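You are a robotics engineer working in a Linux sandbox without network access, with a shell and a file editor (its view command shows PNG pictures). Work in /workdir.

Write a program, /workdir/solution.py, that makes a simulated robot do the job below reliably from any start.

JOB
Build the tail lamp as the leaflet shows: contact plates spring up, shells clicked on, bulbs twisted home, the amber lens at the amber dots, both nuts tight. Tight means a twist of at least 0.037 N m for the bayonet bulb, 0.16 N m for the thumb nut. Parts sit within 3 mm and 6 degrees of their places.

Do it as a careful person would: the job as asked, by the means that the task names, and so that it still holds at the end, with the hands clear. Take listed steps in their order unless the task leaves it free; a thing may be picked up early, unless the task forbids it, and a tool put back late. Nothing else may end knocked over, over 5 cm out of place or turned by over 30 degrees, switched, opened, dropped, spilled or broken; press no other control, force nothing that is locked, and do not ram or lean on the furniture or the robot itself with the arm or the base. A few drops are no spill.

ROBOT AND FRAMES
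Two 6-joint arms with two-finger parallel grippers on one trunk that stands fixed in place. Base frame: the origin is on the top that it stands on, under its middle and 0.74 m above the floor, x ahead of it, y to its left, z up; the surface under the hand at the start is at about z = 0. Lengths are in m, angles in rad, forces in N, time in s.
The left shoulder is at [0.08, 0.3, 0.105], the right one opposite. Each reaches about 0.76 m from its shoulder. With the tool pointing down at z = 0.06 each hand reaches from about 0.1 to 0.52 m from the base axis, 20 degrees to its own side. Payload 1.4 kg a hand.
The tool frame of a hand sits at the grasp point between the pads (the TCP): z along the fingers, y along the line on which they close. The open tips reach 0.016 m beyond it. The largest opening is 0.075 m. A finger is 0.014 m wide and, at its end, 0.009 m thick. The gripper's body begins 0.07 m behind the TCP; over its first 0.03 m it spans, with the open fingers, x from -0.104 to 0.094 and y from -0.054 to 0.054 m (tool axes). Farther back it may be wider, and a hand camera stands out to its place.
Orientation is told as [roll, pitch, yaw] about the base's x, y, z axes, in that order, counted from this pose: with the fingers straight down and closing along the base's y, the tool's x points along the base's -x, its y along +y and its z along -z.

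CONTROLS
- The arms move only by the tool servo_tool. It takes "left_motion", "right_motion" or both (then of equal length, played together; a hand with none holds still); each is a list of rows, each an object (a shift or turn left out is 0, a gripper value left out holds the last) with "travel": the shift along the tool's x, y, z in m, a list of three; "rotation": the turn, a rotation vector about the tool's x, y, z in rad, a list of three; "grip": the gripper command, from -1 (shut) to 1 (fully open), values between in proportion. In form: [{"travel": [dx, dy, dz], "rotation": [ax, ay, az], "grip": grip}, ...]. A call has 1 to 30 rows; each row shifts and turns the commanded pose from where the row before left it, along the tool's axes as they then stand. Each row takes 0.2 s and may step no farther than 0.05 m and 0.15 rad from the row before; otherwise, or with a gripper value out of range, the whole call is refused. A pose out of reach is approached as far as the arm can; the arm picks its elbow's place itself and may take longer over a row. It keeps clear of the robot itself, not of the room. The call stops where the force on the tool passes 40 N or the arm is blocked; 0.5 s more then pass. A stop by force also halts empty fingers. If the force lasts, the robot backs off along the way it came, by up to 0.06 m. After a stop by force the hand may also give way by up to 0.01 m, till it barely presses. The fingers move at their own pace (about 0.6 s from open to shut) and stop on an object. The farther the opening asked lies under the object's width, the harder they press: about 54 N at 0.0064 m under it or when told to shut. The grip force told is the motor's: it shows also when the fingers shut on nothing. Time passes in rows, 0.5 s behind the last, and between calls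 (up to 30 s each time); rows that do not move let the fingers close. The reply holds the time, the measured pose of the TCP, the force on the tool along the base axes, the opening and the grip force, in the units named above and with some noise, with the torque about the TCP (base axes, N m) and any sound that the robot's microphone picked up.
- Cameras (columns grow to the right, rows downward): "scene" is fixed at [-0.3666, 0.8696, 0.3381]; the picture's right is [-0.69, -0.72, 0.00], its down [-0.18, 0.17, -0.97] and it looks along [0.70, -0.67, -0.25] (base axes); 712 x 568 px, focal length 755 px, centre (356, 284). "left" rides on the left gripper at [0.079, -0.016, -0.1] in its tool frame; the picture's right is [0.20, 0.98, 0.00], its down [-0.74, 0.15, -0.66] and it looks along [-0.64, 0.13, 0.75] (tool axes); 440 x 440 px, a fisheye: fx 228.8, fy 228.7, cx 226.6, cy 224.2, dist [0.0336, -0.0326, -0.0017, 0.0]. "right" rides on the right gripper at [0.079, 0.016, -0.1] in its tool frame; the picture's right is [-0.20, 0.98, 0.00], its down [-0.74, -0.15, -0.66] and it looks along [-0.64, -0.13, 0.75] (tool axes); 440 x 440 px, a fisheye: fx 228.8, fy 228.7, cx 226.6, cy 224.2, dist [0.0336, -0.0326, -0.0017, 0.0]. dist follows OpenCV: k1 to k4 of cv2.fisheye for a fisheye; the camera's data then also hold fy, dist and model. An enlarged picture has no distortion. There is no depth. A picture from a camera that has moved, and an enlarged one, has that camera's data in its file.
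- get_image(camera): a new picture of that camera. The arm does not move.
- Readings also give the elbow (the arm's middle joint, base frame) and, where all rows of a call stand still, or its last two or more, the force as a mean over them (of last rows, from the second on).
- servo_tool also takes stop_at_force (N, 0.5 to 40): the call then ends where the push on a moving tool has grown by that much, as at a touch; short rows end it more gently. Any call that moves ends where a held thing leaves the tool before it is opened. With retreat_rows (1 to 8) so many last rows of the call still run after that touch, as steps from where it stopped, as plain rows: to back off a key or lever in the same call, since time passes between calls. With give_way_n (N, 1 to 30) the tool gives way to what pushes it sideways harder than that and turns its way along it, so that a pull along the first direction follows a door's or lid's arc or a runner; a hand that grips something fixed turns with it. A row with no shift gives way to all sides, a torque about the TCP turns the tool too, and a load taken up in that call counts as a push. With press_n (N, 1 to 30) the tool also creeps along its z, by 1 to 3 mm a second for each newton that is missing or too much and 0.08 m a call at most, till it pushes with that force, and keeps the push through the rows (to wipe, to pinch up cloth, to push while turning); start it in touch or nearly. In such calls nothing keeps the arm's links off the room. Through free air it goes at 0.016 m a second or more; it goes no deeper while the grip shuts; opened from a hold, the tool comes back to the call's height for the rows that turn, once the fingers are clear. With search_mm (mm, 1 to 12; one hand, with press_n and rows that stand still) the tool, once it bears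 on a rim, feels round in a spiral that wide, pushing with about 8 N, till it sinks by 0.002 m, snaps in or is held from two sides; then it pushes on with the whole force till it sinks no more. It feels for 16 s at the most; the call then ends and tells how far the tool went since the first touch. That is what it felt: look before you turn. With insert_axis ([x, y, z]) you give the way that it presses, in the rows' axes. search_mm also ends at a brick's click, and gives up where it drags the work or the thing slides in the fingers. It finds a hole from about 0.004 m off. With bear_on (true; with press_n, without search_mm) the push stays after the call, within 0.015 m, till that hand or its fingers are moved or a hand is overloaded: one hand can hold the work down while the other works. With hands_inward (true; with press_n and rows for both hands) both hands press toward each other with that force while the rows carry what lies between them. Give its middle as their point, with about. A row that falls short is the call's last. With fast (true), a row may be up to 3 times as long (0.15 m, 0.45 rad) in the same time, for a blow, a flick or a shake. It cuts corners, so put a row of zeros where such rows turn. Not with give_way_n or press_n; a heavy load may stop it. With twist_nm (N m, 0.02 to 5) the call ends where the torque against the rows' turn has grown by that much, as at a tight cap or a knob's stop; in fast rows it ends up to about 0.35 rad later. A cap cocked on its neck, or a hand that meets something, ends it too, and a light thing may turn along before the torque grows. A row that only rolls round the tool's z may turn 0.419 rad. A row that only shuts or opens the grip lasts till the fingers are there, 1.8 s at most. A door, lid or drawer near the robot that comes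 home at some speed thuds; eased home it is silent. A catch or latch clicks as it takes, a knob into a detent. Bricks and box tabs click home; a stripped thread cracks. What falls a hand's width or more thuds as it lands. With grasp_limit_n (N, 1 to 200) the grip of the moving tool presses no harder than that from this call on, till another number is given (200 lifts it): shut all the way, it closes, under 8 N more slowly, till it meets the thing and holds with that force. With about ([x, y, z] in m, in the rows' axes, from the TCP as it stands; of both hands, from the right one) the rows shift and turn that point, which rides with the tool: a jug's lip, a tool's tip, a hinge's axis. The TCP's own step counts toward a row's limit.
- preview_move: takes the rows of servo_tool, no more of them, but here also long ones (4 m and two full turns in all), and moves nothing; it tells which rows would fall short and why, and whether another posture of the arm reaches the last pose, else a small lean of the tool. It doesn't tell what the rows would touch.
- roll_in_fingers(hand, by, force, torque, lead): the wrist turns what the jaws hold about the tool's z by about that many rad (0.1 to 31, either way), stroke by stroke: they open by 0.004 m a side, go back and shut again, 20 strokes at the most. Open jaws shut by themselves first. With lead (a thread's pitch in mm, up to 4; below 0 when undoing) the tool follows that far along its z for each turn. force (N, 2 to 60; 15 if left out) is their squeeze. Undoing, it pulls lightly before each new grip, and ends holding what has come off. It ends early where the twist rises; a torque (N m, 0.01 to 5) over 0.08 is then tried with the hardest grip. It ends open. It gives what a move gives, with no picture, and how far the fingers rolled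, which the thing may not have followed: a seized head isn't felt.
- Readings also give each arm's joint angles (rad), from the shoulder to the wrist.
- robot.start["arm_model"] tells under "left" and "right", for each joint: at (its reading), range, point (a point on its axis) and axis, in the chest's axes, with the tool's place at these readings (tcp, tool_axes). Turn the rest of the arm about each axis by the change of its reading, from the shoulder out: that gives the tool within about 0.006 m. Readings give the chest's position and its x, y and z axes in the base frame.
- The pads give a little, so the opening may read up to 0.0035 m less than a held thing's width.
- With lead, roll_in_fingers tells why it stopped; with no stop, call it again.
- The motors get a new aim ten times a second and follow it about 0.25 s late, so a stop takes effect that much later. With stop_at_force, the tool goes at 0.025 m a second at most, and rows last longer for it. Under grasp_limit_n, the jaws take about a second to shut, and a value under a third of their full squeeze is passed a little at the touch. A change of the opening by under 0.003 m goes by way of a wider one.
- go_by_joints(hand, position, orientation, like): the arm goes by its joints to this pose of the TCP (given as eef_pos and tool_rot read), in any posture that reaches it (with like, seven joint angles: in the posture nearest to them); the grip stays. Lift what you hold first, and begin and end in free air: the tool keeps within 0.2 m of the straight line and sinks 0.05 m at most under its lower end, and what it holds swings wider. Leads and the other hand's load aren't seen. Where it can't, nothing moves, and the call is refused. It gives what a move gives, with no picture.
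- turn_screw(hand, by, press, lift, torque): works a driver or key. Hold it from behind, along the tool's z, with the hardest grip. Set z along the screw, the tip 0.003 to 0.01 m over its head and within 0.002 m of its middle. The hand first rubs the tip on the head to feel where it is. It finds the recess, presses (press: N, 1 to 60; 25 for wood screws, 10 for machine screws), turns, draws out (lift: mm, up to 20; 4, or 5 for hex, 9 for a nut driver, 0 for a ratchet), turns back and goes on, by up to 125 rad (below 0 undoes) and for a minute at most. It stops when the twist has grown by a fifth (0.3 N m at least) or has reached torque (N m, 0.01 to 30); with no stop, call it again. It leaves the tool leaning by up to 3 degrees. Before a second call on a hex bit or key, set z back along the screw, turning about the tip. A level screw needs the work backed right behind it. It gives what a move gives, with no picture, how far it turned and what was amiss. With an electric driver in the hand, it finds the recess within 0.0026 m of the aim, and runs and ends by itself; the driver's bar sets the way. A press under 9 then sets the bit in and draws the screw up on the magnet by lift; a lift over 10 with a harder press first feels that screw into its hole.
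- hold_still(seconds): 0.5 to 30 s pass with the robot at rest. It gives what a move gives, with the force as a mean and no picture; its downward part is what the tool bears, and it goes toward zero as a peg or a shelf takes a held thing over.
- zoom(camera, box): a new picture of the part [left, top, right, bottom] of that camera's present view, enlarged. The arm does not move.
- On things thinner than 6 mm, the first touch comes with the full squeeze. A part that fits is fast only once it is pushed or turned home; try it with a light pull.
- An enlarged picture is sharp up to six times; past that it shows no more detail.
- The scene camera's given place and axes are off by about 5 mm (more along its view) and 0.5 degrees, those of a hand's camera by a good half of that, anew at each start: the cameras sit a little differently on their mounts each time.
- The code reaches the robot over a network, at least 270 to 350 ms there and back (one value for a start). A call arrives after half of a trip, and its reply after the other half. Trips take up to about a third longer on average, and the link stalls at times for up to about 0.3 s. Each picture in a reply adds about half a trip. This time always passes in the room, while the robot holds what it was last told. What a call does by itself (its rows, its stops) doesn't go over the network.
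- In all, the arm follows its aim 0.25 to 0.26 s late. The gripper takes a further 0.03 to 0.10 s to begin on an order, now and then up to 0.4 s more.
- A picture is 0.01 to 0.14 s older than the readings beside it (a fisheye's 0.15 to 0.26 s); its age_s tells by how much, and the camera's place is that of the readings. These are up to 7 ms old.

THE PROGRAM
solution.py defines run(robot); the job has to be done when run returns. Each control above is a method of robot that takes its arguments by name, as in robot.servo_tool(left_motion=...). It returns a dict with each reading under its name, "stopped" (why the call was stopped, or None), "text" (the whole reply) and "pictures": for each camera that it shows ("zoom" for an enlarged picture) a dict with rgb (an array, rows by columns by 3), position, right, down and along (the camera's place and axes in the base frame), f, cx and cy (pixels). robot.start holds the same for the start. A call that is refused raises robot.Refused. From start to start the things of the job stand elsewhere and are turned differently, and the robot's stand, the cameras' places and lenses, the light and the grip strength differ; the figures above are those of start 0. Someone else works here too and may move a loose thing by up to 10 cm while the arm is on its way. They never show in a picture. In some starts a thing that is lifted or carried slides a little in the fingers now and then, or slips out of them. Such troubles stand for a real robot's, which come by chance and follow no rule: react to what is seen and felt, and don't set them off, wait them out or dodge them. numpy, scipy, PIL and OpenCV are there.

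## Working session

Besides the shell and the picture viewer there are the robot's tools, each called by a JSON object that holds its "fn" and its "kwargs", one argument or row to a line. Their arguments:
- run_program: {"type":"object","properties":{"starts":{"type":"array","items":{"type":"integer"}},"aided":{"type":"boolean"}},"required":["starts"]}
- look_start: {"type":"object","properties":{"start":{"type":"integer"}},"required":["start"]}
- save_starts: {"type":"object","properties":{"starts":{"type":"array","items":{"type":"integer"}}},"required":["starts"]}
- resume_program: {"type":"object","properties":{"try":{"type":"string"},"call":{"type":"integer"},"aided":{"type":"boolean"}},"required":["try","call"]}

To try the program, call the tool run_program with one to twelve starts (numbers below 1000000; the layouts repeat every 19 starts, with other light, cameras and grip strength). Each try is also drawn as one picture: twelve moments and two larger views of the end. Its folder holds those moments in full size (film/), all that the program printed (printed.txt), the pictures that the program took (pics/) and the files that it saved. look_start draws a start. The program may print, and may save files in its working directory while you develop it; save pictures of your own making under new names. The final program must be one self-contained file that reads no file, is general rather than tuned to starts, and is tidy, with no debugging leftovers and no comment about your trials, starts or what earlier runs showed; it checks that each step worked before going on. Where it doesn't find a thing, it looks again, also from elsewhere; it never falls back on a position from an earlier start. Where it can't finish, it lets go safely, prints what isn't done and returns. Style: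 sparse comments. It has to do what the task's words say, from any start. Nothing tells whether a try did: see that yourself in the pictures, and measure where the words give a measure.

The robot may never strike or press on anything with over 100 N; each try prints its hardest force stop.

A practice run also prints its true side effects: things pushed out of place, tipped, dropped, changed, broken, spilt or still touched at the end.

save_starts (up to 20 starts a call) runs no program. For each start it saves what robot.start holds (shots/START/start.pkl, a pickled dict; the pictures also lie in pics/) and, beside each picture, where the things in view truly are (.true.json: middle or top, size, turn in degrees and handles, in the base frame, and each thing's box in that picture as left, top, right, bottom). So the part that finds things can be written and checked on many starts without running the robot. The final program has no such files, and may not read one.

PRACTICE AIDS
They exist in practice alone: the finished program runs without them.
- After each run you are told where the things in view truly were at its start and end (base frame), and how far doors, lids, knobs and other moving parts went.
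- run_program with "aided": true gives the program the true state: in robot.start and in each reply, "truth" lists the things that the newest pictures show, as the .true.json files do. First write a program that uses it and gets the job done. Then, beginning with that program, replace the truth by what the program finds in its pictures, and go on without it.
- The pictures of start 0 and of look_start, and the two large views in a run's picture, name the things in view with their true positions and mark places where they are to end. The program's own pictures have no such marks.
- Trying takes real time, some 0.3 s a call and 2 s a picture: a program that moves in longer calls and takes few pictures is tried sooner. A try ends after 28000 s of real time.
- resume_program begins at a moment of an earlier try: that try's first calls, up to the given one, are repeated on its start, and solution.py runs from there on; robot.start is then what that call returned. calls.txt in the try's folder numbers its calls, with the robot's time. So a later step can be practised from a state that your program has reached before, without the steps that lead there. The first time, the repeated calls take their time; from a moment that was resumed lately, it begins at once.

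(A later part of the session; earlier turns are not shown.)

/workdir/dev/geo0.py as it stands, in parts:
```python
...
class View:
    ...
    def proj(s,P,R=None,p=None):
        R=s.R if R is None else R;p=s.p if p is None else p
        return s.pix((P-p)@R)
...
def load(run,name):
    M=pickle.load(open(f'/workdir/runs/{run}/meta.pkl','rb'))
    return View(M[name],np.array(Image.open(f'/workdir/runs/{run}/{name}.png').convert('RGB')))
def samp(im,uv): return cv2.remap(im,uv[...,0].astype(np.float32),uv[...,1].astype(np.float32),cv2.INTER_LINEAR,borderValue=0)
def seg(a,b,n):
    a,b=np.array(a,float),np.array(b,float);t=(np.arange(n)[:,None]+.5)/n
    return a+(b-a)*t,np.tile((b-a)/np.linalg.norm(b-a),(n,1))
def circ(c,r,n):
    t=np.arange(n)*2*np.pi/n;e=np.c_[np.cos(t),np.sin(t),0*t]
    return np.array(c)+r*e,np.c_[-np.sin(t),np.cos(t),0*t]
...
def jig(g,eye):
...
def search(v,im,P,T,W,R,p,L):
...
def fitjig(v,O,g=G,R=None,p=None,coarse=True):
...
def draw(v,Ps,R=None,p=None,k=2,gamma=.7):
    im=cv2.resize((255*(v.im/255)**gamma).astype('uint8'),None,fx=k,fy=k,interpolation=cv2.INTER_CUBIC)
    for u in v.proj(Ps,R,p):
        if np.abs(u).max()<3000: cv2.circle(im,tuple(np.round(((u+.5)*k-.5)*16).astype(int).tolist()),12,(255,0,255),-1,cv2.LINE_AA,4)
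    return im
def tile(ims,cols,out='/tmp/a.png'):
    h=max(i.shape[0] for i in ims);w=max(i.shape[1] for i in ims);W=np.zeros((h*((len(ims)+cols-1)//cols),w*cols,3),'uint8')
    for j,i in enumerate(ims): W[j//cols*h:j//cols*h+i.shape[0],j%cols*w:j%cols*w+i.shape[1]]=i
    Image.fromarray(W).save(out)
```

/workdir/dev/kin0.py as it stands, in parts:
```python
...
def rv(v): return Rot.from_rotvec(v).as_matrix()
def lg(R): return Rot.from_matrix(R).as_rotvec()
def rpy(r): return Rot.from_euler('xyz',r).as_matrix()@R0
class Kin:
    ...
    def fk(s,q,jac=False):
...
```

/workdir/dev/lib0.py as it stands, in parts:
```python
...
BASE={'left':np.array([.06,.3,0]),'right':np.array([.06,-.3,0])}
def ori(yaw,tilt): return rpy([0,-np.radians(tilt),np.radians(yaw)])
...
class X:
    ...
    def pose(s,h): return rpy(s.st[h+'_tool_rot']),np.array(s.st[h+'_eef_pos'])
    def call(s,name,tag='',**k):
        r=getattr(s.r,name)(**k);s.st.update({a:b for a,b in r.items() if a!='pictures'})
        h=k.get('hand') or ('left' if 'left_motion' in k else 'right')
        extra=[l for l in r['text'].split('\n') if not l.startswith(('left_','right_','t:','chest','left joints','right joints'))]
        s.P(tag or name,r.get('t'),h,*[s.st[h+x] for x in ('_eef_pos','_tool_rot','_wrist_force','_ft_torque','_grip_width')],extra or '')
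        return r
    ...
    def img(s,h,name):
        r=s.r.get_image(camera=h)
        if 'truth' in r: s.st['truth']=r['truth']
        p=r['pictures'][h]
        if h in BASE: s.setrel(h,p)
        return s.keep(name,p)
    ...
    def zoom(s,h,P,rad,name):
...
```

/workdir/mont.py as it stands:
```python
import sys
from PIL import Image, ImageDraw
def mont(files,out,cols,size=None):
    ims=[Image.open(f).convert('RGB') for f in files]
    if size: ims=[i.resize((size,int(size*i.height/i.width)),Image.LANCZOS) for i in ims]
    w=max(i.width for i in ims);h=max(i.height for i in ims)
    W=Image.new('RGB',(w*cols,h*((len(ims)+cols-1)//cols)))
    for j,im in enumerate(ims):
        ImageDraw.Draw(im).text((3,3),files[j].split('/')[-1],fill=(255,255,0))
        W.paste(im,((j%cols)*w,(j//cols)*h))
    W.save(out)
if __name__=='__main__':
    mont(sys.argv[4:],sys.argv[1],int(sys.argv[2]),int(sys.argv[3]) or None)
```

View /tmp/a.png

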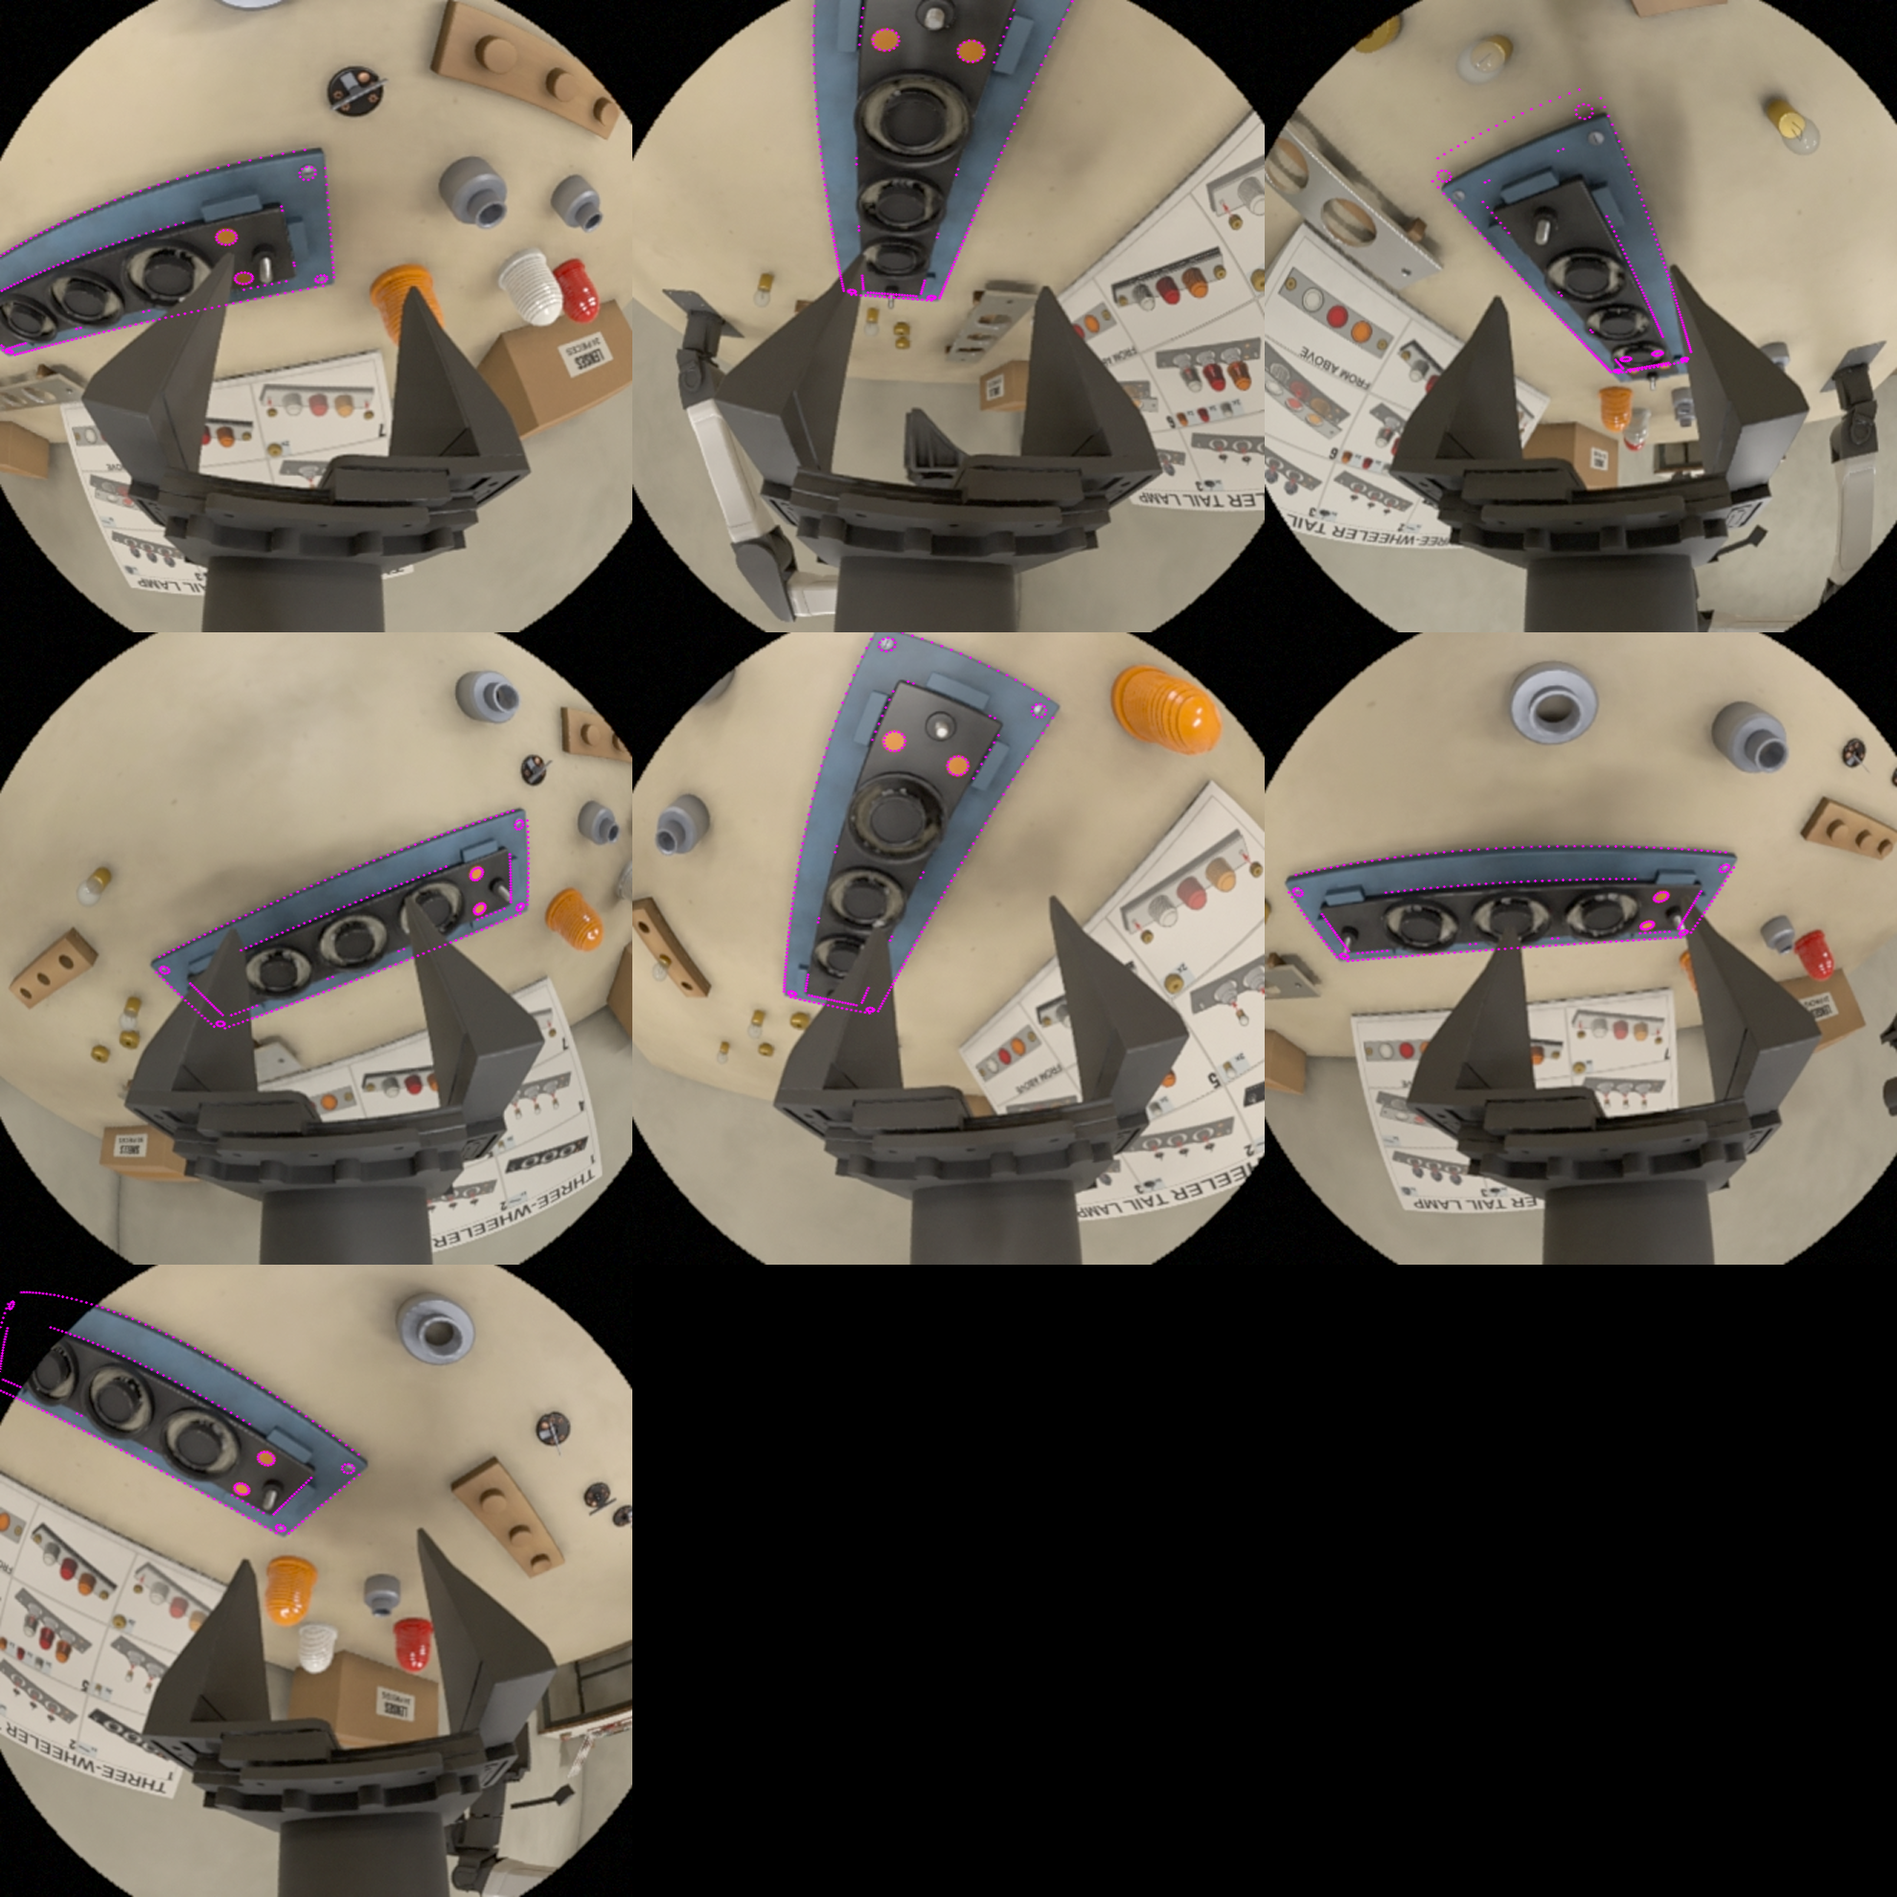

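```bash
cd /workdir/dev; cat > m3.py <<'E'
from geo0 import *
from kin0 import Kin
res=pickle.load(open('fits.pkl','rb'))
V={k:load(*k) for k in res}
def qs(v,h): return np.array(v.st[h+'_joint angles'])[Kin.J]
def predict(v,h,K,x,dq):
    q=qs(v,h);Rt,pt=rpy(v.st[h+'_tool_rot']),np.array(v.st[h+'_eef_pos'])
    Ra,pa=K.fk(q);Rb,pb=K.fk(q+dq)
    Rn=Rb@Ra.T@Rt;pn=pt+pb-pa
    return Rn@rv(x[:3])@Rt.T@v.R, pn+Rn@(Rt.T@(v.p-pt)+x[3:6])
groups=[('005_start8','left'),('005_start8','right'),('005_start13','right')]
def armfit(run,h):
    ks=[k for k in res if k[0]==run and h in k[1]];st=V[ks[0]].st;K=Kin(st['arm_model'][h],np.array([0,0,.105]))
    def f(x):
        o=[]
        for k in ks:
            R,p=predict(V[k],h,K,x[6:],x[:6]);o.append(np.r_[(res[k][1]-p)*1000,np.degrees(lg(res[k][0]@R.T))*3])
        return np.r_[np.ravel(o),x[:6]/.03,x[6:9]/.006,x[9:]/.003]
    r=least_squares(f,np.zeros(12),loss='soft_l1');return ks,K,r
if __name__=='__main__':
  for run,h in groups:
    ks,K,r=armfit(run,h)
    for k in ks:
        R,p=predict(V[k],h,K,r.x[6:],r.x[:6]);O=res[k][4]
        res[k]=(*fitjig(V[k],O,G,R,p,False),O)
  g=dict(G);names=['pa','pz','ba','bb','bz','bz0','dx','dy','dr','dz','sx','sy','sr','sz']
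  for it in range(3):
    obs={}
    for k,(R,p,n,e,O) in res.items():
        P,T,W,tag=jig(g,(p-O)*1000);obs[k]=search(V[k],cv2.GaussianBlur(V[k].im,(0,0),.6),P/1000+O,T,W,R,p,2)
    H=np.zeros((len(names),)*2);b=np.zeros(len(names));bytag={}
    for k,(R,p,n,e,O) in res.items():
        q,nn,ok,_=obs[k];eye=(p-O)*1000
        def f(x):
            gg=dict(g,**{a:g[a]+x[6+i] for i,a in enumerate(names)})
            return ((V[k].proj(jig(gg,eye)[0][ok]/1000+O,R@rv(x[:3]),p+x[3:6])-q[ok])*nn[ok]).sum(1)
        x0=np.zeros(6+len(names));r0=f(x0);J=np.array([(f(x0+1e-5*e)-r0)/1e-5 for e in np.eye(len(x0))]).T
        w=1/(1+(r0/.3)**2);A=J.T@(J*w[:,None]);c=J.T@(r0*w)
        S=A[6:,:6]@np.linalg.inv(A[:6,:6]);H+=A[6:,6:]-S@A[:6,6:];b+=c[6:]-S@c[:6]
    d=-np.linalg.solve(H,b)
    for a,x in zip(names,d): g[a]+=x
    print({a:round(float(g[a]),2) for a in names})
    for k,(R,p,n,e,O) in list(res.items()): res[k]=(*fitjig(V[k],O,g,R,p,False),O)
    print(np.mean([r[2] for r in res.values()]),np.mean([r[3] for r in res.values()]))
  pickle.dump(res,open('fits.pkl','wb'));pickle.dump(g,open('g.pkl','wb'))
  for run,h in groups:
    ks,K,r=armfit(run,h);e=r.fun[:-12].reshape(-1,6)
    print(run,h,'dq',np.degrees(r.x[:6]).round(2),'cam',np.degrees(r.x[6:9]).round(2),(r.x[9:]*1000).round(1),'rms mm',e[:,:3].std(0).round(2),'deg',(e[:,3:].std(0)/3).round(2))
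E
python3 m3.py
```

```text
{'pa': 51.88, 'pz': 7.07, 'ba': 29.03, 'bb': 140.19, 'bz': 15.0, 'bz0': 8.21, 'dx': 18.12, 'dy': 108.1, 'dr': 5.54, 'dz': 15.4, 'sx': 43.1, 'sy': 156.2, 'sr': 3.63, 'sz': 7.98}
197.0375 0.21124877551189347
{'pa': 51.82, 'pz': 6.46, 'ba': 29.03, 'bb': 140.29, 'bz': 14.34, 'bz0': 8.24, 'dx': 18.11, 'dy': 108.13, 'dr': 5.54, 'dz': 15.07, 'sx': 43.13, 'sy': 156.24, 'sr': 3.47, 'sz': 7.73}
202.425 0.20220242307543895
{'pa': 51.79, 'pz': 6.16, 'ba': 29.0, 'bb': 140.36, 'bz': 13.99, 'bz0': 8.21, 'dx': 18.09, 'dy': 108.15, 'dr': 5.54, 'dz': 14.91, 'sx': 43.14, 'sy': 156.3, 'sr': 3.39, 'sz': 7.59}
204.0375 0.19540384680295536
005_start8 left dq [-0.11 -1.11  2.66 -2.27 -0.46  2.6 ] cam [ 0.01  0.06 -0.1 ] [-4.3  2.  -3.1] rms mm [1.1  1.12 1.6 ] deg [0.34 0.31 0.41]
005_start8 right dq [ 0.05 -0.5   1.41 -0.88  1.    1.14] cam [-0.04  0.04 -0.01] [ 2.2  3.2 -2.6] rms mm [0.88 0.75 1.43] deg [0.22 0.27 0.2 ]
005_start13 right dq [-0.25  1.25 -0.99  1.33 -1.32 -2.19] cam [-0.43  0.27  0.03] [ 4.4 -3.1 -1.9] rms mm [1.   2.69 1.61] deg [0.42 0.3  0.37]
```

```bash
cd /workdir/dev; cat > m4.py <<'E'
from m3 import *
np.set_printoptions(linewidth=200,suppress=True,precision=2)
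def grav(K,q):
    R,p,J=K.fk(q,True)
    return J[2]   # lever of the TCP
for run,h in groups:
    ks,K,r=armfit(run,h);x=r.x;prev=None;D=[];S=[];L=[];E=[]
    for k in ks:
        v=V[k];q=qs(v,h)
        f=lambda dq:np.r_[(lambda R,p:np.r_[(res[k][1]-p)*1000,np.degrees(lg(res[k][0]@R.T))*3])(*predict(v,h,K,x[6:],dq))]
        dq=least_squares(f,x[:6]).x
        if prev is not None: D.append(np.degrees(dq));S.append(np.sign(q-prev));L.append(np.r_[grav(K,q)[1:4],q]);E.append(res[k][2])
        prev=q
    D,S,L=map(np.array,(D,S,L));print(run,h,'mad',1.5*np.median(np.abs(D-np.median(D,0)),0))
    for j in range(6):
        A=np.c_[np.ones(len(D)),S[:,j],L[:,min(max(j-1,0),2)],L[:,3+j]];rr=least_squares(lambda c:A@c-D[:,j],np.zeros(4),loss='soft_l1',f_scale=.1)
        print('  j',j,rr.x,'mad %.2f'%(1.5*np.median(np.abs(rr.fun))))
    if run.endswith('13'):
        for d,s,e in list(zip(D,S,E))[:16]: print(d,s,e)
E
python3 m4.py
```

```text
005_start8 left mad [0.32 0.39 0.53 0.53 0.34 0.57]
  j 0 [-0.86 -0.12 -0.22  0.98] mad 0.16
  j 1 [-1.96  0.07 -3.68 -1.69] mad 0.22
  j 2 [ 6.97  0.01  3.52 -2.01] mad 0.23
  j 3 [ 2.75  0.05 13.48 -4.66] mad 0.52
  j 4 [-0.59 -0.26 -0.89  0.12] mad 0.26
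  j 5 [ 2.81 -0.29  5.91 -0.35] mad 0.19
005_start8 right mad [0.2  0.28 0.26 0.24 0.28 0.2 ]
  j 0 [-0.15  0.04  0.2   0.34] mad 0.18
  j 1 [-1.17  0.01 -2.64 -0.82] mad 0.25
  j 2 [ 1.67 -0.03 -1.8  -0.43] mad 0.25
  j 3 [-0.05 -0.09  3.65 -0.84] mad 0.17
  j 4 [ 2.32  0.   -1.17 -0.88] mad 0.19
  j 5 [ 1.16 -0.11  1.33 -0.06] mad 0.14
005_start13 right mad [0.63 0.32 0.52 0.36 0.32 0.43]
  j 0 [-0.53 -0.11 -1.14 -1.14] mad 0.18
  j 1 [ 2.21 -0.06  3.56  0.59] mad 0.23
  j 2 [-6.66 -0.09 -8.08  1.73] mad 0.44
  j 3 [ 1.65  0.05  4.98 -0.22] mad 0.44
  j 4 [-1.89 -0.21 -0.26  0.3 ] mad 0.24
  j 5 [-2.33 -0.05 -1.    0.01] mad 0.39
[ 0.04  1.1  -0.79  1.23 -1.58 -2.38] [-1. -1.  1. -1.  1.  1.] 195
[-0.68  1.04 -1.01  1.16 -0.76 -2.34] [ 1.  1. -1.  1. -1. -1.] 259
[ 0.65  1.54 -0.8   1.32 -1.42 -1.93] [-1. -1.  1. -1.  1.  1.] 137
[-0.29  1.52 -1.94  1.83 -0.89 -2.27] [ 1.  1. -1.  1.  1.  1.] 194
[ 0.53  1.15 -0.58  1.12 -1.27 -1.18] [-1. -1.  1. -1. -1. -1.] 136
[-0.77  1.57 -0.61  0.56 -1.71 -2.72] [ 1. -1.  1.  1.  1. -1.] 227
[ 0.17  0.73 -0.44  0.69 -1.18 -1.61] [-1.  1. -1.  1. -1. -1.] 172
[-0.59  1.13 -1.13  1.37 -0.82 -2.48] [ 1. -1.  1.  1. -1. -1.] 209
[ 0.49  1.17 -0.18  0.73 -1.39 -0.79] [-1. -1.  1. -1. -1. -1.] 216
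[ 0.43  1.23 -0.59  1.12 -1.79 -0.91] [ 1.  1. -1. -1.  1. -1.] 175
[-0.52  0.88 -0.91  0.88 -1.35 -2.66] [ 1.  1. -1.  1. -1.  1.] 248
[-0.38  0.87 -0.5   1.07 -1.58 -2.79] [ 1. -1.  1. -1.  1.  1.] 149
[-0.79  0.91 -0.41  0.8  -1.12 -2.49] [ 1.  1. -1. -1. -1. -1.] 158
[ 0.14  1.55 -2.    2.1  -1.99 -1.95] [-1.  1. -1.  1.  1.  1.] 149
[ 0.25  1.76 -2.37  2.68 -1.84 -2.43] [ 1. -1.  1.  1.  1.  1.] 148
[-0.66  1.44 -0.73  1.   -1.15 -2.32] [ 1. -1.  1. -1. -1. -1.] 239
```

```bash
cd /workdir
cat > dev/e3.py <<'E'
def run(robot):
    x=X(robot);O=np.array([.36,0,0])
    cmd={h:x.pose(h) for h in BASE}
    def go(h,R,p):
        Rm,pm=cmd[h];a=lg(Rm.T@R);d=np.array(p)-pm
        n=int(max(2,np.ceil(np.linalg.norm(d)/0.04),np.ceil(np.linalg.norm(a)/0.14)))
        rows=[{'travel':((Rm@rv(a*i/n)).T@d/n).tolist(),'rotation':(a/n).tolist()} for i in range(n)]
        pv=robot.preview_move(**{h+'_motion':rows})
        if 'would fall short' in pv['text']:
            x.P('skip',p,pv['text']);return False
        x.call('servo_tool','go',**{h+'_motion':rows});cmd[h]=(R,np.array(p));return True
    def shots(h,name,T):
        pic=x.img(h,name+'_full');v=View(pic,pic['rgb']);R,p,k,e=fitjig(v,O);x.P(name,k,e)
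        for n,(P,rad) in T.items():
            P=np.array(P);Pm=v.R@R.T@(P-p)+v.p
            u=v.proj(Pm)
            if np.linalg.norm(u-220)<200: x.zoom(h,Pm,rad,name+'_'+n)
    J={'end':([.36,.115,.016],.06),'s0':([.36,.066,.02],.04),'s1':([.36,0,.02],.04),'s2':([.36,-.066,.02],.04),'end2':([.36,-.115,.016],.06)}
    sub=lambda *a:{k:J[k] for k in a}
    plate=([.28,.182,.007],.022);lens=([.437,.219,.03],.045);shell=([.216,.147,.017],.03);sh2=([.34,.252,.017],.03)
    for i,(p,yaw,tilt,T) in enumerate([
        ([.38,.09,.08],-35,5,dict(sub('end','s0','s1'),plate=plate)),
        ([.34,.12,.09],-80,10,dict(sub('end','s0','s1'))),
        ([.37,.17,.11],0,20,dict(sub('end','s0'),plate=plate,lens=lens,shell=sh2)),
        ([.31,.13,.065],-25,38,dict(sub('end','s0','s1'),plate=plate,lens=lens)),
        ([.27,.17,.065],-25,38,dict(sub('end'),plate=plate,shell=sh2)),
        ([.22,.12,.09],-70,20,dict(sub('end','s0'),shell=shell)),
        ]):
        go('left',cmd['left'][0],[*cmd['left'][1][:2],.12]);go('left',ori(yaw,tilt),[*p[:2],.12])
        if go('left',ori(yaw,tilt),p): shots('left',f'L{i}',T)
    go('left',cmd['left'][0],[*cmd['left'][1][:2],.12]);go('left',ori(0,10),[.3,.3,.13])
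    b1=([.339,-.217,.019],.028);b2=([.223,-.144,.019],.028);nut=([.378,-.265,.008],.02);bz=([.482,-.15,.017],.06)
    for i,(p,yaw,tilt,T) in enumerate([
        ([.38,-.09,.08],35,5,dict(sub('end2','s2','s1'))),
        ([.37,-.2,.085],10,15,dict(sub('end2','s2'),bulb=b1,nut=nut,bez=bz)),
        ([.33,-.22,.065],15,38,dict(sub('end2'),bulb=b1,nut=nut)),
        ([.31,-.12,.065],30,38,dict(sub('end2','s2','s1'),bulb=b1)),
        ([.48,-.16,.085],15,18,dict(sub('end2'),bez=bz,bez2=([.486,-.251,.017],.06))),
        ]):
        go('right',cmd['right'][0],[*cmd['right'][1][:2],.12]);go('right',ori(yaw,tilt),[*p[:2],.12])
        if go('right',ori(yaw,tilt),p): shots('right',f'R{i}',T)
E
(cat dev/lib0.py; sed 1d dev/geo0.py; cat dev/e3.py) > solution.py
```

```text
(no output)
```

{"fn": "run_program", "kwargs": {
  "starts": [8]
}}

```text
start 8: the program ran to its end; ended at 107 s after 119 calls; force stops 0; side effects: none; picture: runs/006_start8/film.png
truly, at the start (base frame, m): bulb contact plate middle [0.253, 0.395, 0.008], turned 66.0 degrees; bulb contact plate middle [0.193, 0.299, 0.007], turned -34.0 degrees; bulb contact plate middle [0.28, 0.182, 0.007], turned 26.0 degrees; amber lens middle [0.437, 0.219, 0.031], turned 136.0 degrees; red lens middle [0.465, 0.417, 0.031], turned -100.0 degrees; white lens middle [0.44, 0.339, 0.031], turned 105.0 degrees; bezel middle [0.486, -0.251, 0.017], turned -88.0 degrees; socket shell middle [0.353, 0.353, 0.017], turned 82.0 degrees; bayonet bulb middle [0.223, -0.144, 0.019], turned -94.0 degrees; socket shell middle [0.216, 0.147, 0.017], turned 60.0 degrees; bayonet bulb middle [0.339, -0.217, 0.019], turned 16.0 degrees; socket shell middle [0.34, 0.252, 0.017], turned 49.0 degrees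; bayonet bulb middle [0.222, -0.447, 0.019], turned -34.0 degrees; thumb nut middle [0.383, -0.331, 0.008], turned -19.0 degrees; thumb nut middle [0.378, -0.265, 0.008], turned -159.0 degrees; bezel rest middle [0.486, -0.251, 0.007], turned -88.0 degrees
truly, at the end (base frame, m): bulb contact plate middle [0.253, 0.395, 0.008], turned 66.0 degrees; bulb contact plate middle [0.193, 0.299, 0.007], turned -34.0 degrees; bulb contact plate middle [0.28, 0.182, 0.007], turned 26.0 degrees; amber lens middle [0.437, 0.219, 0.031], turned 136.0 degrees; bezel middle [0.486, -0.251, 0.017], turned -88.0 degrees; socket shell middle [0.353, 0.353, 0.017], turned 82.0 degrees; bayonet bulb middle [0.223, -0.144, 0.019], turned -94.0 degrees; socket shell middle [0.216, 0.147, 0.017], turned 60.0 degrees; bayonet bulb middle [0.339, -0.217, 0.019], turned 16.0 degrees; socket shell middle [0.34, 0.252, 0.017], turned 49.0 degrees; bayonet bulb middle [0.222, -0.447, 0.019], turned -34.0 degrees; thumb nut middle [0.383, -0.331, 0.008], turned -19.0 degrees; thumb nut middle [0.378, -0.265, 0.008], turned -159.0 degrees; bezel rest middle [0.486, -0.251, 0.007], turned -88.0 degrees; plate board middle [0.262, 0.292, 0.009], turned -100.0 degrees; tail lamp back middle [0.36, 0.0, 0.022], turned -90.0 degrees
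```

```bash
cd /workdir/runs/006_start8; grep -v ^go log.txt | cut -c1-200; ls *.png | tr '\n' ' '; python3 ../../mont.py /tmp/a.png 4 0 L3_s0.png L3_end.png L3_lens.png L4_shell.png L4_plate.png R2_bulb.png R2_nut.png R4_bez.png
```

```text
L0 222 0.20585639842519263
L1 206 0.23933369954388867
L2 148 0.21655362311356371
L3 185 0.26242636170465544
L4 138 0.23493481048835743
L5 209 0.24537802779620513
R0 224 0.22950162841878072
R1 107 0.08058747387701752
R2 73 0.18083425968058142
R3 173 0.2314430295685364
R4 52 0.1491843016097937
L0_end.png L0_full.png L0_s0.png L0_s1.png L1_end.png L1_full.png L1_s0.png L1_s1.png L2_end.png L2_full.png L2_lens.png L2_s0.png L2_shell.png L3_end.png L3_full.png L3_lens.png L3_plate.png L3_s0.png L3_s1.png L4_end.png L4_full.png L4_plate.png L4_shell.png L5_end.png L5_full.png L5_s0.png L5_shell.png R0_end2.png R0_full.png R0_s1.png R0_s2.png R1_bez.png R1_bulb.png R1_end2.png R1_full.png R1_nut.png R1_s2.png R2_bulb.png R2_end2.png R2_full.png R2_nut.png R3_bulb.png R3_end2.png R3_full.png R3_s1.png R3_s2.png R4_bez.png R4_bez2.png R4_full.png film.png 
```

View /tmp/a.png

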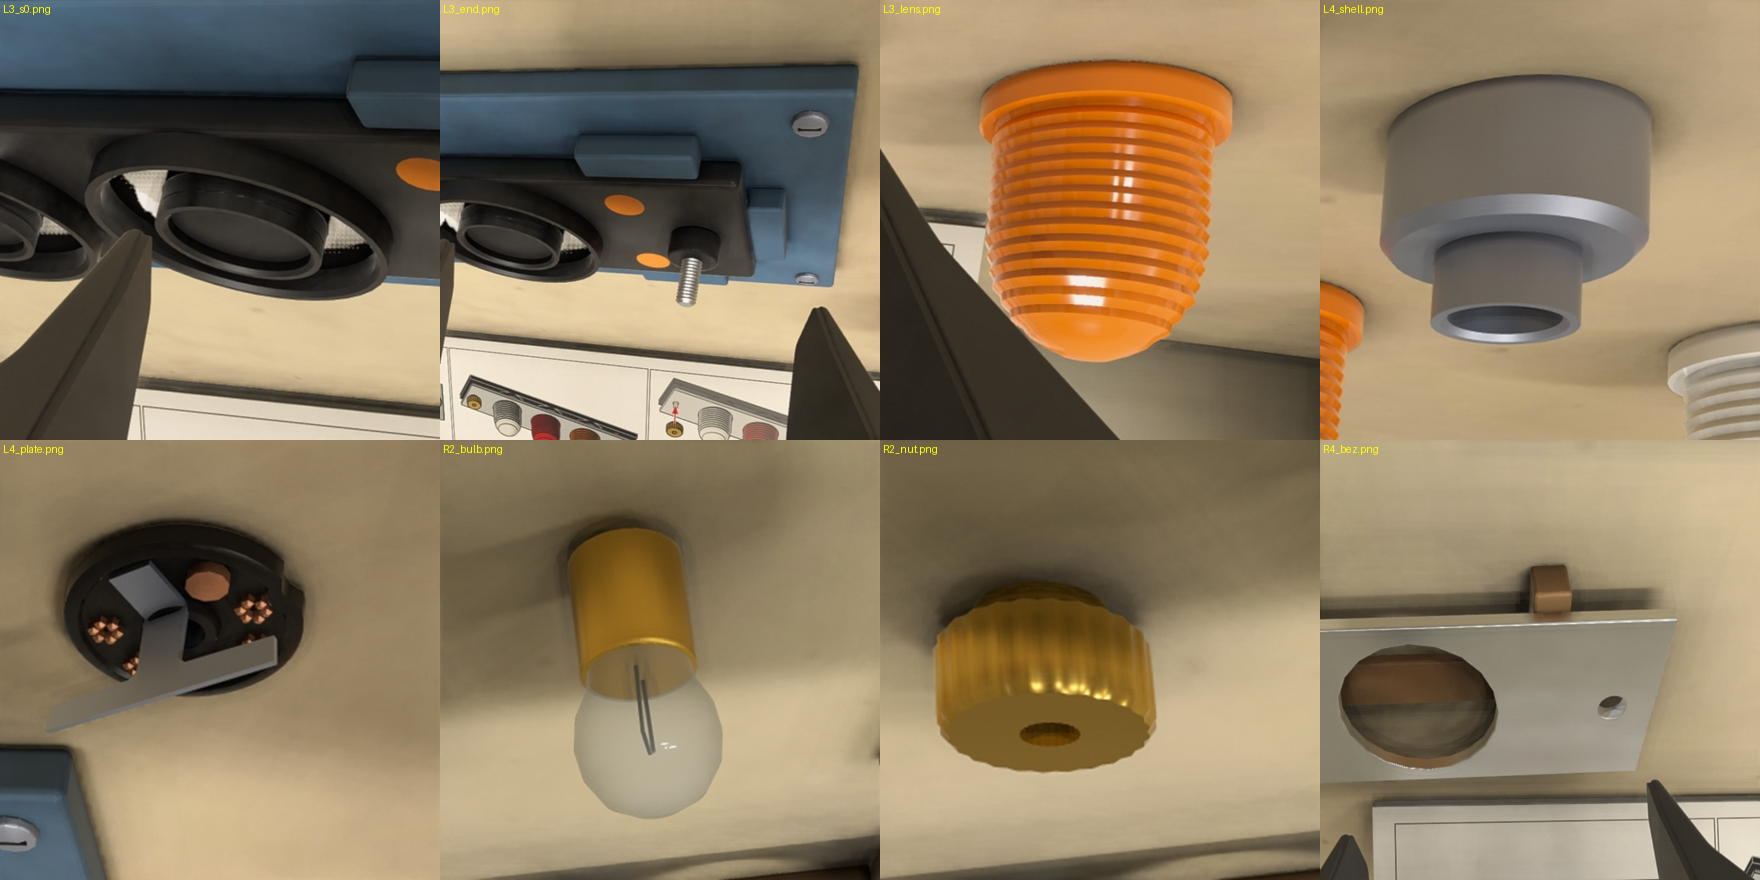

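```bash
cd /workdir/dev; cat > m5.py <<'E'
from geo0 import *
import sys
np.set_printoptions(linewidth=200,suppress=True,precision=2)
run='006_start8';M=pickle.load(open(f'../runs/{run}/meta.pkl','rb'));O=np.array([.36,0,0])
V={n:load(run,n) for n in M}
for v in V.values():
    l=np.log(cv2.GaussianBlur(v.im,(0,0),.7)+12);m=l.mean(2,keepdims=True);v.e=((m+2*(l-m))*100).astype(np.float32);v.b=cv2.GaussianBlur(v.im,(0,0),.6)
g=dict(G,ri=27,ci=13,rr=29,str=3,stz=37,sty=125,bor=6.5,boz=23,sz=9.5,sr=3.7,bx=0,by=0,pz=7.5,bz=15.5,nz=0)
def model(g,eye):
    P,T,W,tag=jig(g,eye);P[tag==1,2]=g['nz'];P[tag>=2]+=np.where(tag[tag>=2,None]==5,0,[g['bx'],g['by'],0]);out=[(P,T,W,tag)]
    def add(pt,tg,k=slice(None)): out.append((pt[0][k]+[g['bx'],g['by'],0],pt[1][k],np.zeros_like(pt[0][k]),np.full(len(pt[0][k]),tg)))
    for y in(-1,0,1):
        for tg,r,z in((6,'rr','rz'),(7,'ri','rz'),(8,'cr','cz'),(9,'ci','cz')): add(circ((0,y*g['pitch'],g[z]),g[r],40),tg)
    for y in(-1,1):
        add(circ((0,y*g['sty'],g['boz']),g['bor'],20),10);add(circ((0,y*g['sty'],g['stz']),g['str']-.5,10),11)
        d=np.array([eye[0],eye[1]-y*125,0]);d/=np.linalg.norm(d);s=np.array([-d[1],d[0],0])
        for k in(-1,1): c=np.array([0,y*g['sty'],0])+k*s*g['str'];add(seg(c+[0,0,26],c+[0,0,35],8),12)
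    return [np.concatenate(x) for x in zip(*out)]
groups=['L0','L1','L2','L3','L4','L5','R0','R1','R2','R3']
pose={k:fitjig(V[k+'_full'],O)[:2] for k in groups}
def pics(k): return [n for n in V if n.startswith(k) and n.split('_')[1] in('full','end','end2','s0','s1','s2')]
for it,(L,names) in enumerate([(8,[]),(8,['rz','cz','boz']),(6,['rz','cz','boz','rr','ri','cr','ci','bor','stz'])]+[(l,[a for a in g if a not in('sy','nz')]) for l in(5,4,3,3,3,3)]):
    H=np.eye(len(names))*1;b=np.zeros(len(names));st={};allr=[];allt=[]
    for k in groups:
        R,p=pose[k];eye=(p-O)*1000;A=0;c=0
        for n in pics(k):
            v=V[n];full=n.endswith('full');P,T,W,tag=model(g,eye)
            q,nn,ok,_=search(v,v.b,P/1000+O,T,W,R,p,2 if full else L)
            if full: ok&=tag<5
            def f(x):
                gg=dict(g,**{a:g[a]+x[6+i] for i,a in enumerate(names)})
                return ((v.proj(model(gg,eye)[0][ok]/1000+O,R@rv(x[:3]),p+x[3:6])-q[ok])*nn[ok]).sum(1)
            x0=np.zeros(6+len(names));r0=f(x0);J=np.array([(f(x0+1e-5*e)-r0)/1e-5 for e in np.eye(len(x0))]).T
            w=1/(1+(r0/(.4 if full else L/4))**2);A=A+J.T@(J*w[:,None]);c=c+J.T@(r0*w)
            if not full: allr.append(r0);allt.append(tag[ok])
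        S=A[6:,:6]@np.linalg.inv(A[:6,:6]);H+=A[6:,6:]-S@A[:6,6:];b+=c[6:]-S@c[:6];st[k]=(A,c)
    d=-np.linalg.solve(H,b) if names else b
    for a,x in zip(names,d): g[a]+=x
    for k,(A,c) in st.items():
        x=-np.linalg.solve(A[:6,:6],c[:6]+A[:6,6:]@d);pose[k]=(pose[k][0]@rv(x[:3]),pose[k][1]+x[3:])
print({a:round(float(g[a]),2) for a in g})
r,t=np.concatenate(allr),np.concatenate(allt);print([(int(k),int((t==k).sum()),round(float(np.median(np.abs(r[t==k]))),2)) for k in np.unique(t)])
pickle.dump((pose,g),open('pose6.pkl','wb'))
tile([draw(V[n],model(g,(pose[n[:2]][1]-O)*1000)[0]/1000+O,*pose[n[:2]],k=1.6,gamma=.55) for n in['L3_s0','L3_end','L0_s0','R0_end2']],2)
E
python3 m5.py
```

```text
{'pa': 51.87, 'pb': 164.8, 'pz': 6.73, 'ba': 29.05, 'bb': 139.52, 'bz': 14.91, 'bz0': 7.46, 'dx': 18.03, 'dy': 107.79, 'dr': 5.54, 'dz': 15.57, 'sx': 43.08, 'sy': 156.0, 'sr': 3.64, 'sz': 8.69, 'rr': 28.55, 'rz': 22.08, 'cr': 15.12, 'cz': 22.1, 'pitch': 66.01, 'ri': 27.01, 'ci': 13.48, 'str': 2.97, 'stz': 36.4, 'sty': 124.82, 'bor': 7.09, 'boz': 22.91, 'bx': 0.15, 'by': -0.03, 'nz': 0.0}
[(0, 339, 0.16), (1, 149, 0.32), (2, 89, 1.01), (3, 260, 0.54), (4, 221, 0.4), (5, 130, 0.44), (6, 683, 0.91), (7, 652, 0.95), (8, 637, 1.09), (9, 693, 1.15), (10, 144, 0.67), (11, 64, 0.77), (12, 115, 0.32)]
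```

View /tmp/a.png

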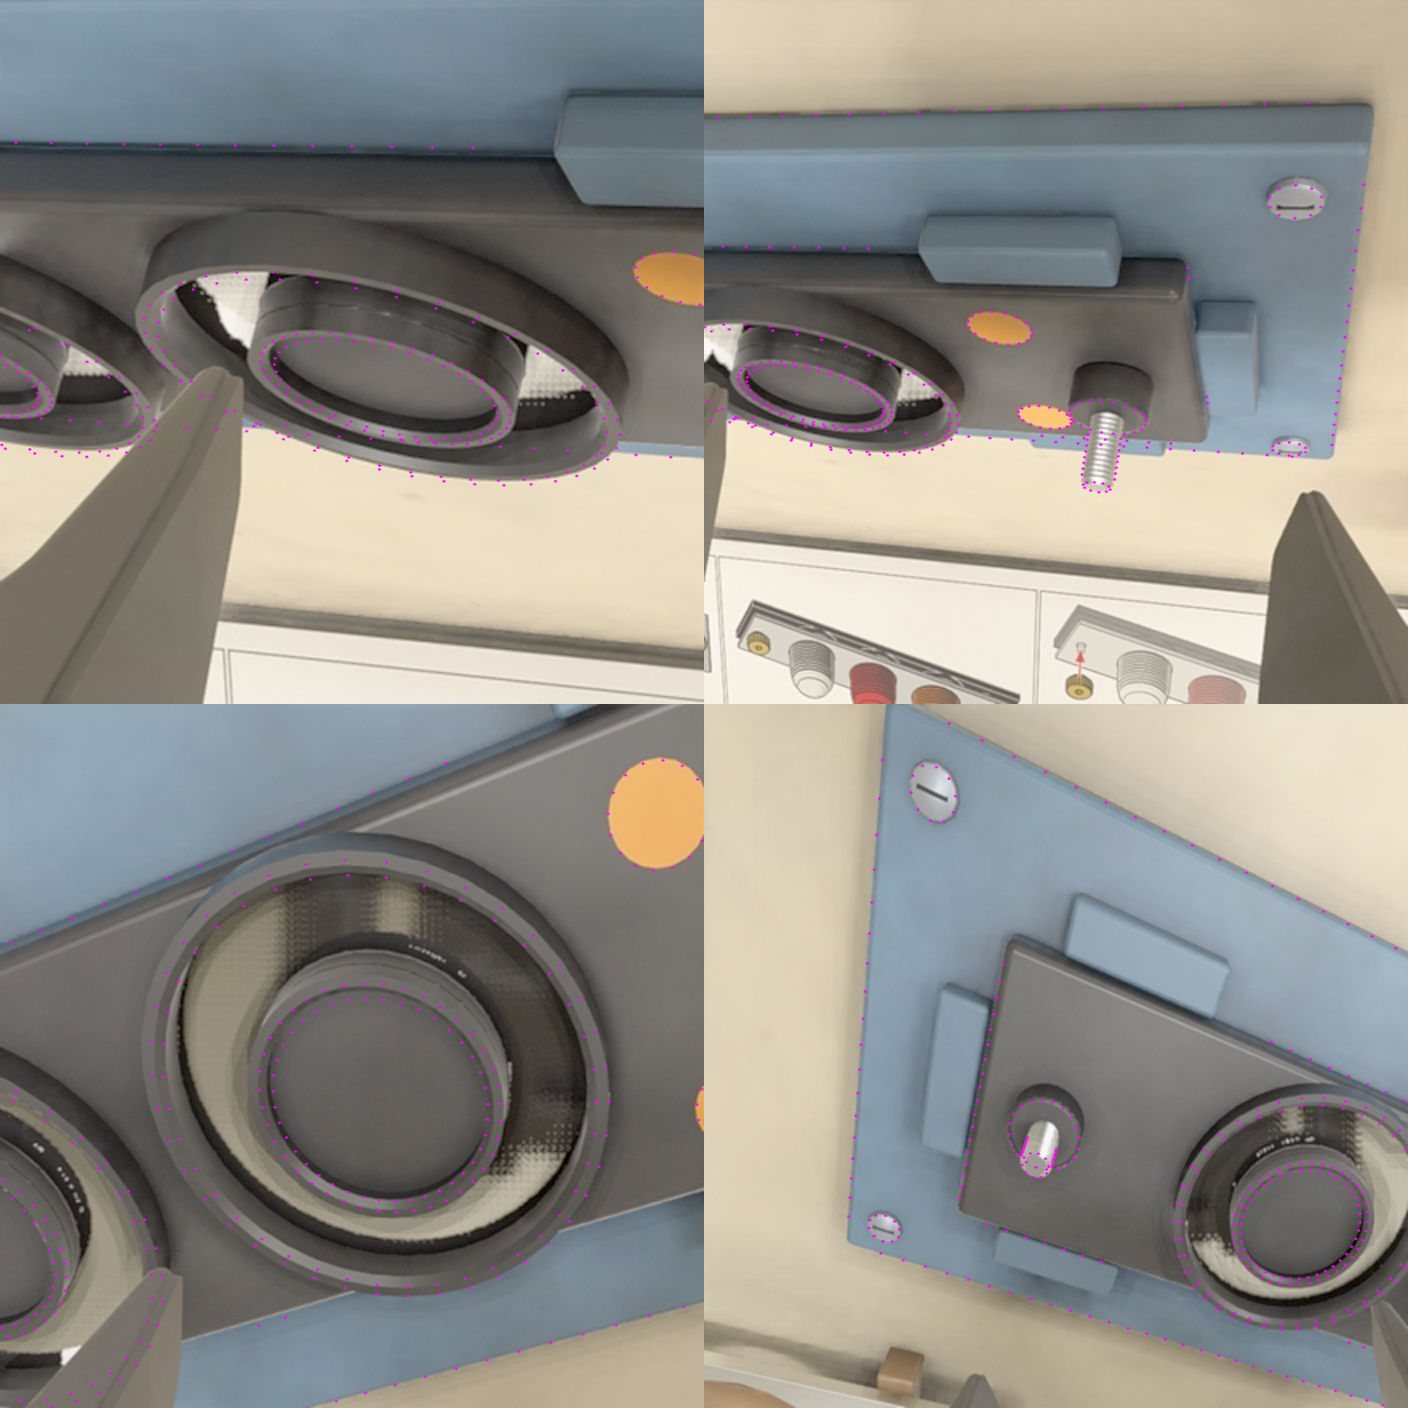

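```bash
cd /workdir/dev; cat > m6.py <<'E'
from geo0 import *
run='006_start8';pose,g=pickle.load(open('pose6.pkl','rb'))
def ortho(n,c,half,z0,z1,ppm):
    v=load(run,n);R,p=pose[n[:2]];p=p+[0,0,.00045];c=np.array(c)
    d=c-p;d[2]=0;d/=np.linalg.norm(d);s=np.array([d[1],-d[0],0])
    a=np.arange(-half,half,1/ppm);z=np.arange(z1,z0,-1/ppm)
    P=c+s*a[None,:,None]/1000+np.array([0,0,1.])*z[:,None,None]/1000
    im=(255*(samp(v.im,v.proj(P,R,p))/255)**.7).astype('uint8')
    for k in range(-100,100,5):
        for l in range(-100,100,5):
            cv2.drawMarker(im,(int((k+half)*ppm),int((z1-l)*ppm)),(255,0,255) if k and l else (0,255,255),cv2.MARKER_CROSS,5)
    print(n,'elev',np.degrees(np.arctan2(p[2],np.linalg.norm((c-p)[:2]))),np.linalg.norm(c-p))
    return im
tile([ortho('L3_lens',[.437,.219,0],35,-8,67,8),ortho('L4_shell',[.34,.252,0],25,-10,40,12),ortho('R3_bulb',[.339,-.217,0],20,-8,42,12)],3)
ims=[]
for r,n in(('005_start8','fing_left_1'),('005_start8','fing_left_0'),('005_start8','fing_left_-1')):
    v=load(r,n);im=(255*(v.im/255)**.5).astype('uint8')
    u=v.proj(np.array(v.st['left_eef_pos'])+rpy(v.st['left_tool_rot'])@[0,v.st['left_grip_width']/2,.016]);print(u,v.f)
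    u=u.astype(int);im=cv2.copyMakeBorder(im,100,100,100,100,0);ims.append(cv2.resize(im[u[1]+60:u[1]+260,u[0]:u[0]+200],None,fx=3,fy=3,interpolation=cv2.INTER_CUBIC))
a=np.array(Image.open('/tmp/a.png'));tile(ims,3,'/tmp/b.png');tile([a,np.array(Image.open('/tmp/b.png'))],1)
E
python3 m6.py
```

```text
L3_lens elev 21.450058711658148 0.27389830112757546
L4_shell elev 27.74061127069761 0.23269523870333855
R3_bulb elev 31.115610246416423 0.18993284205719957
[351.58066242 224.3142765 ] [517. 517.]
[310.36741934 208.7932289 ] [678.6 678.6]
[221.93559882 182.49471033] [928.2 928.2]
```

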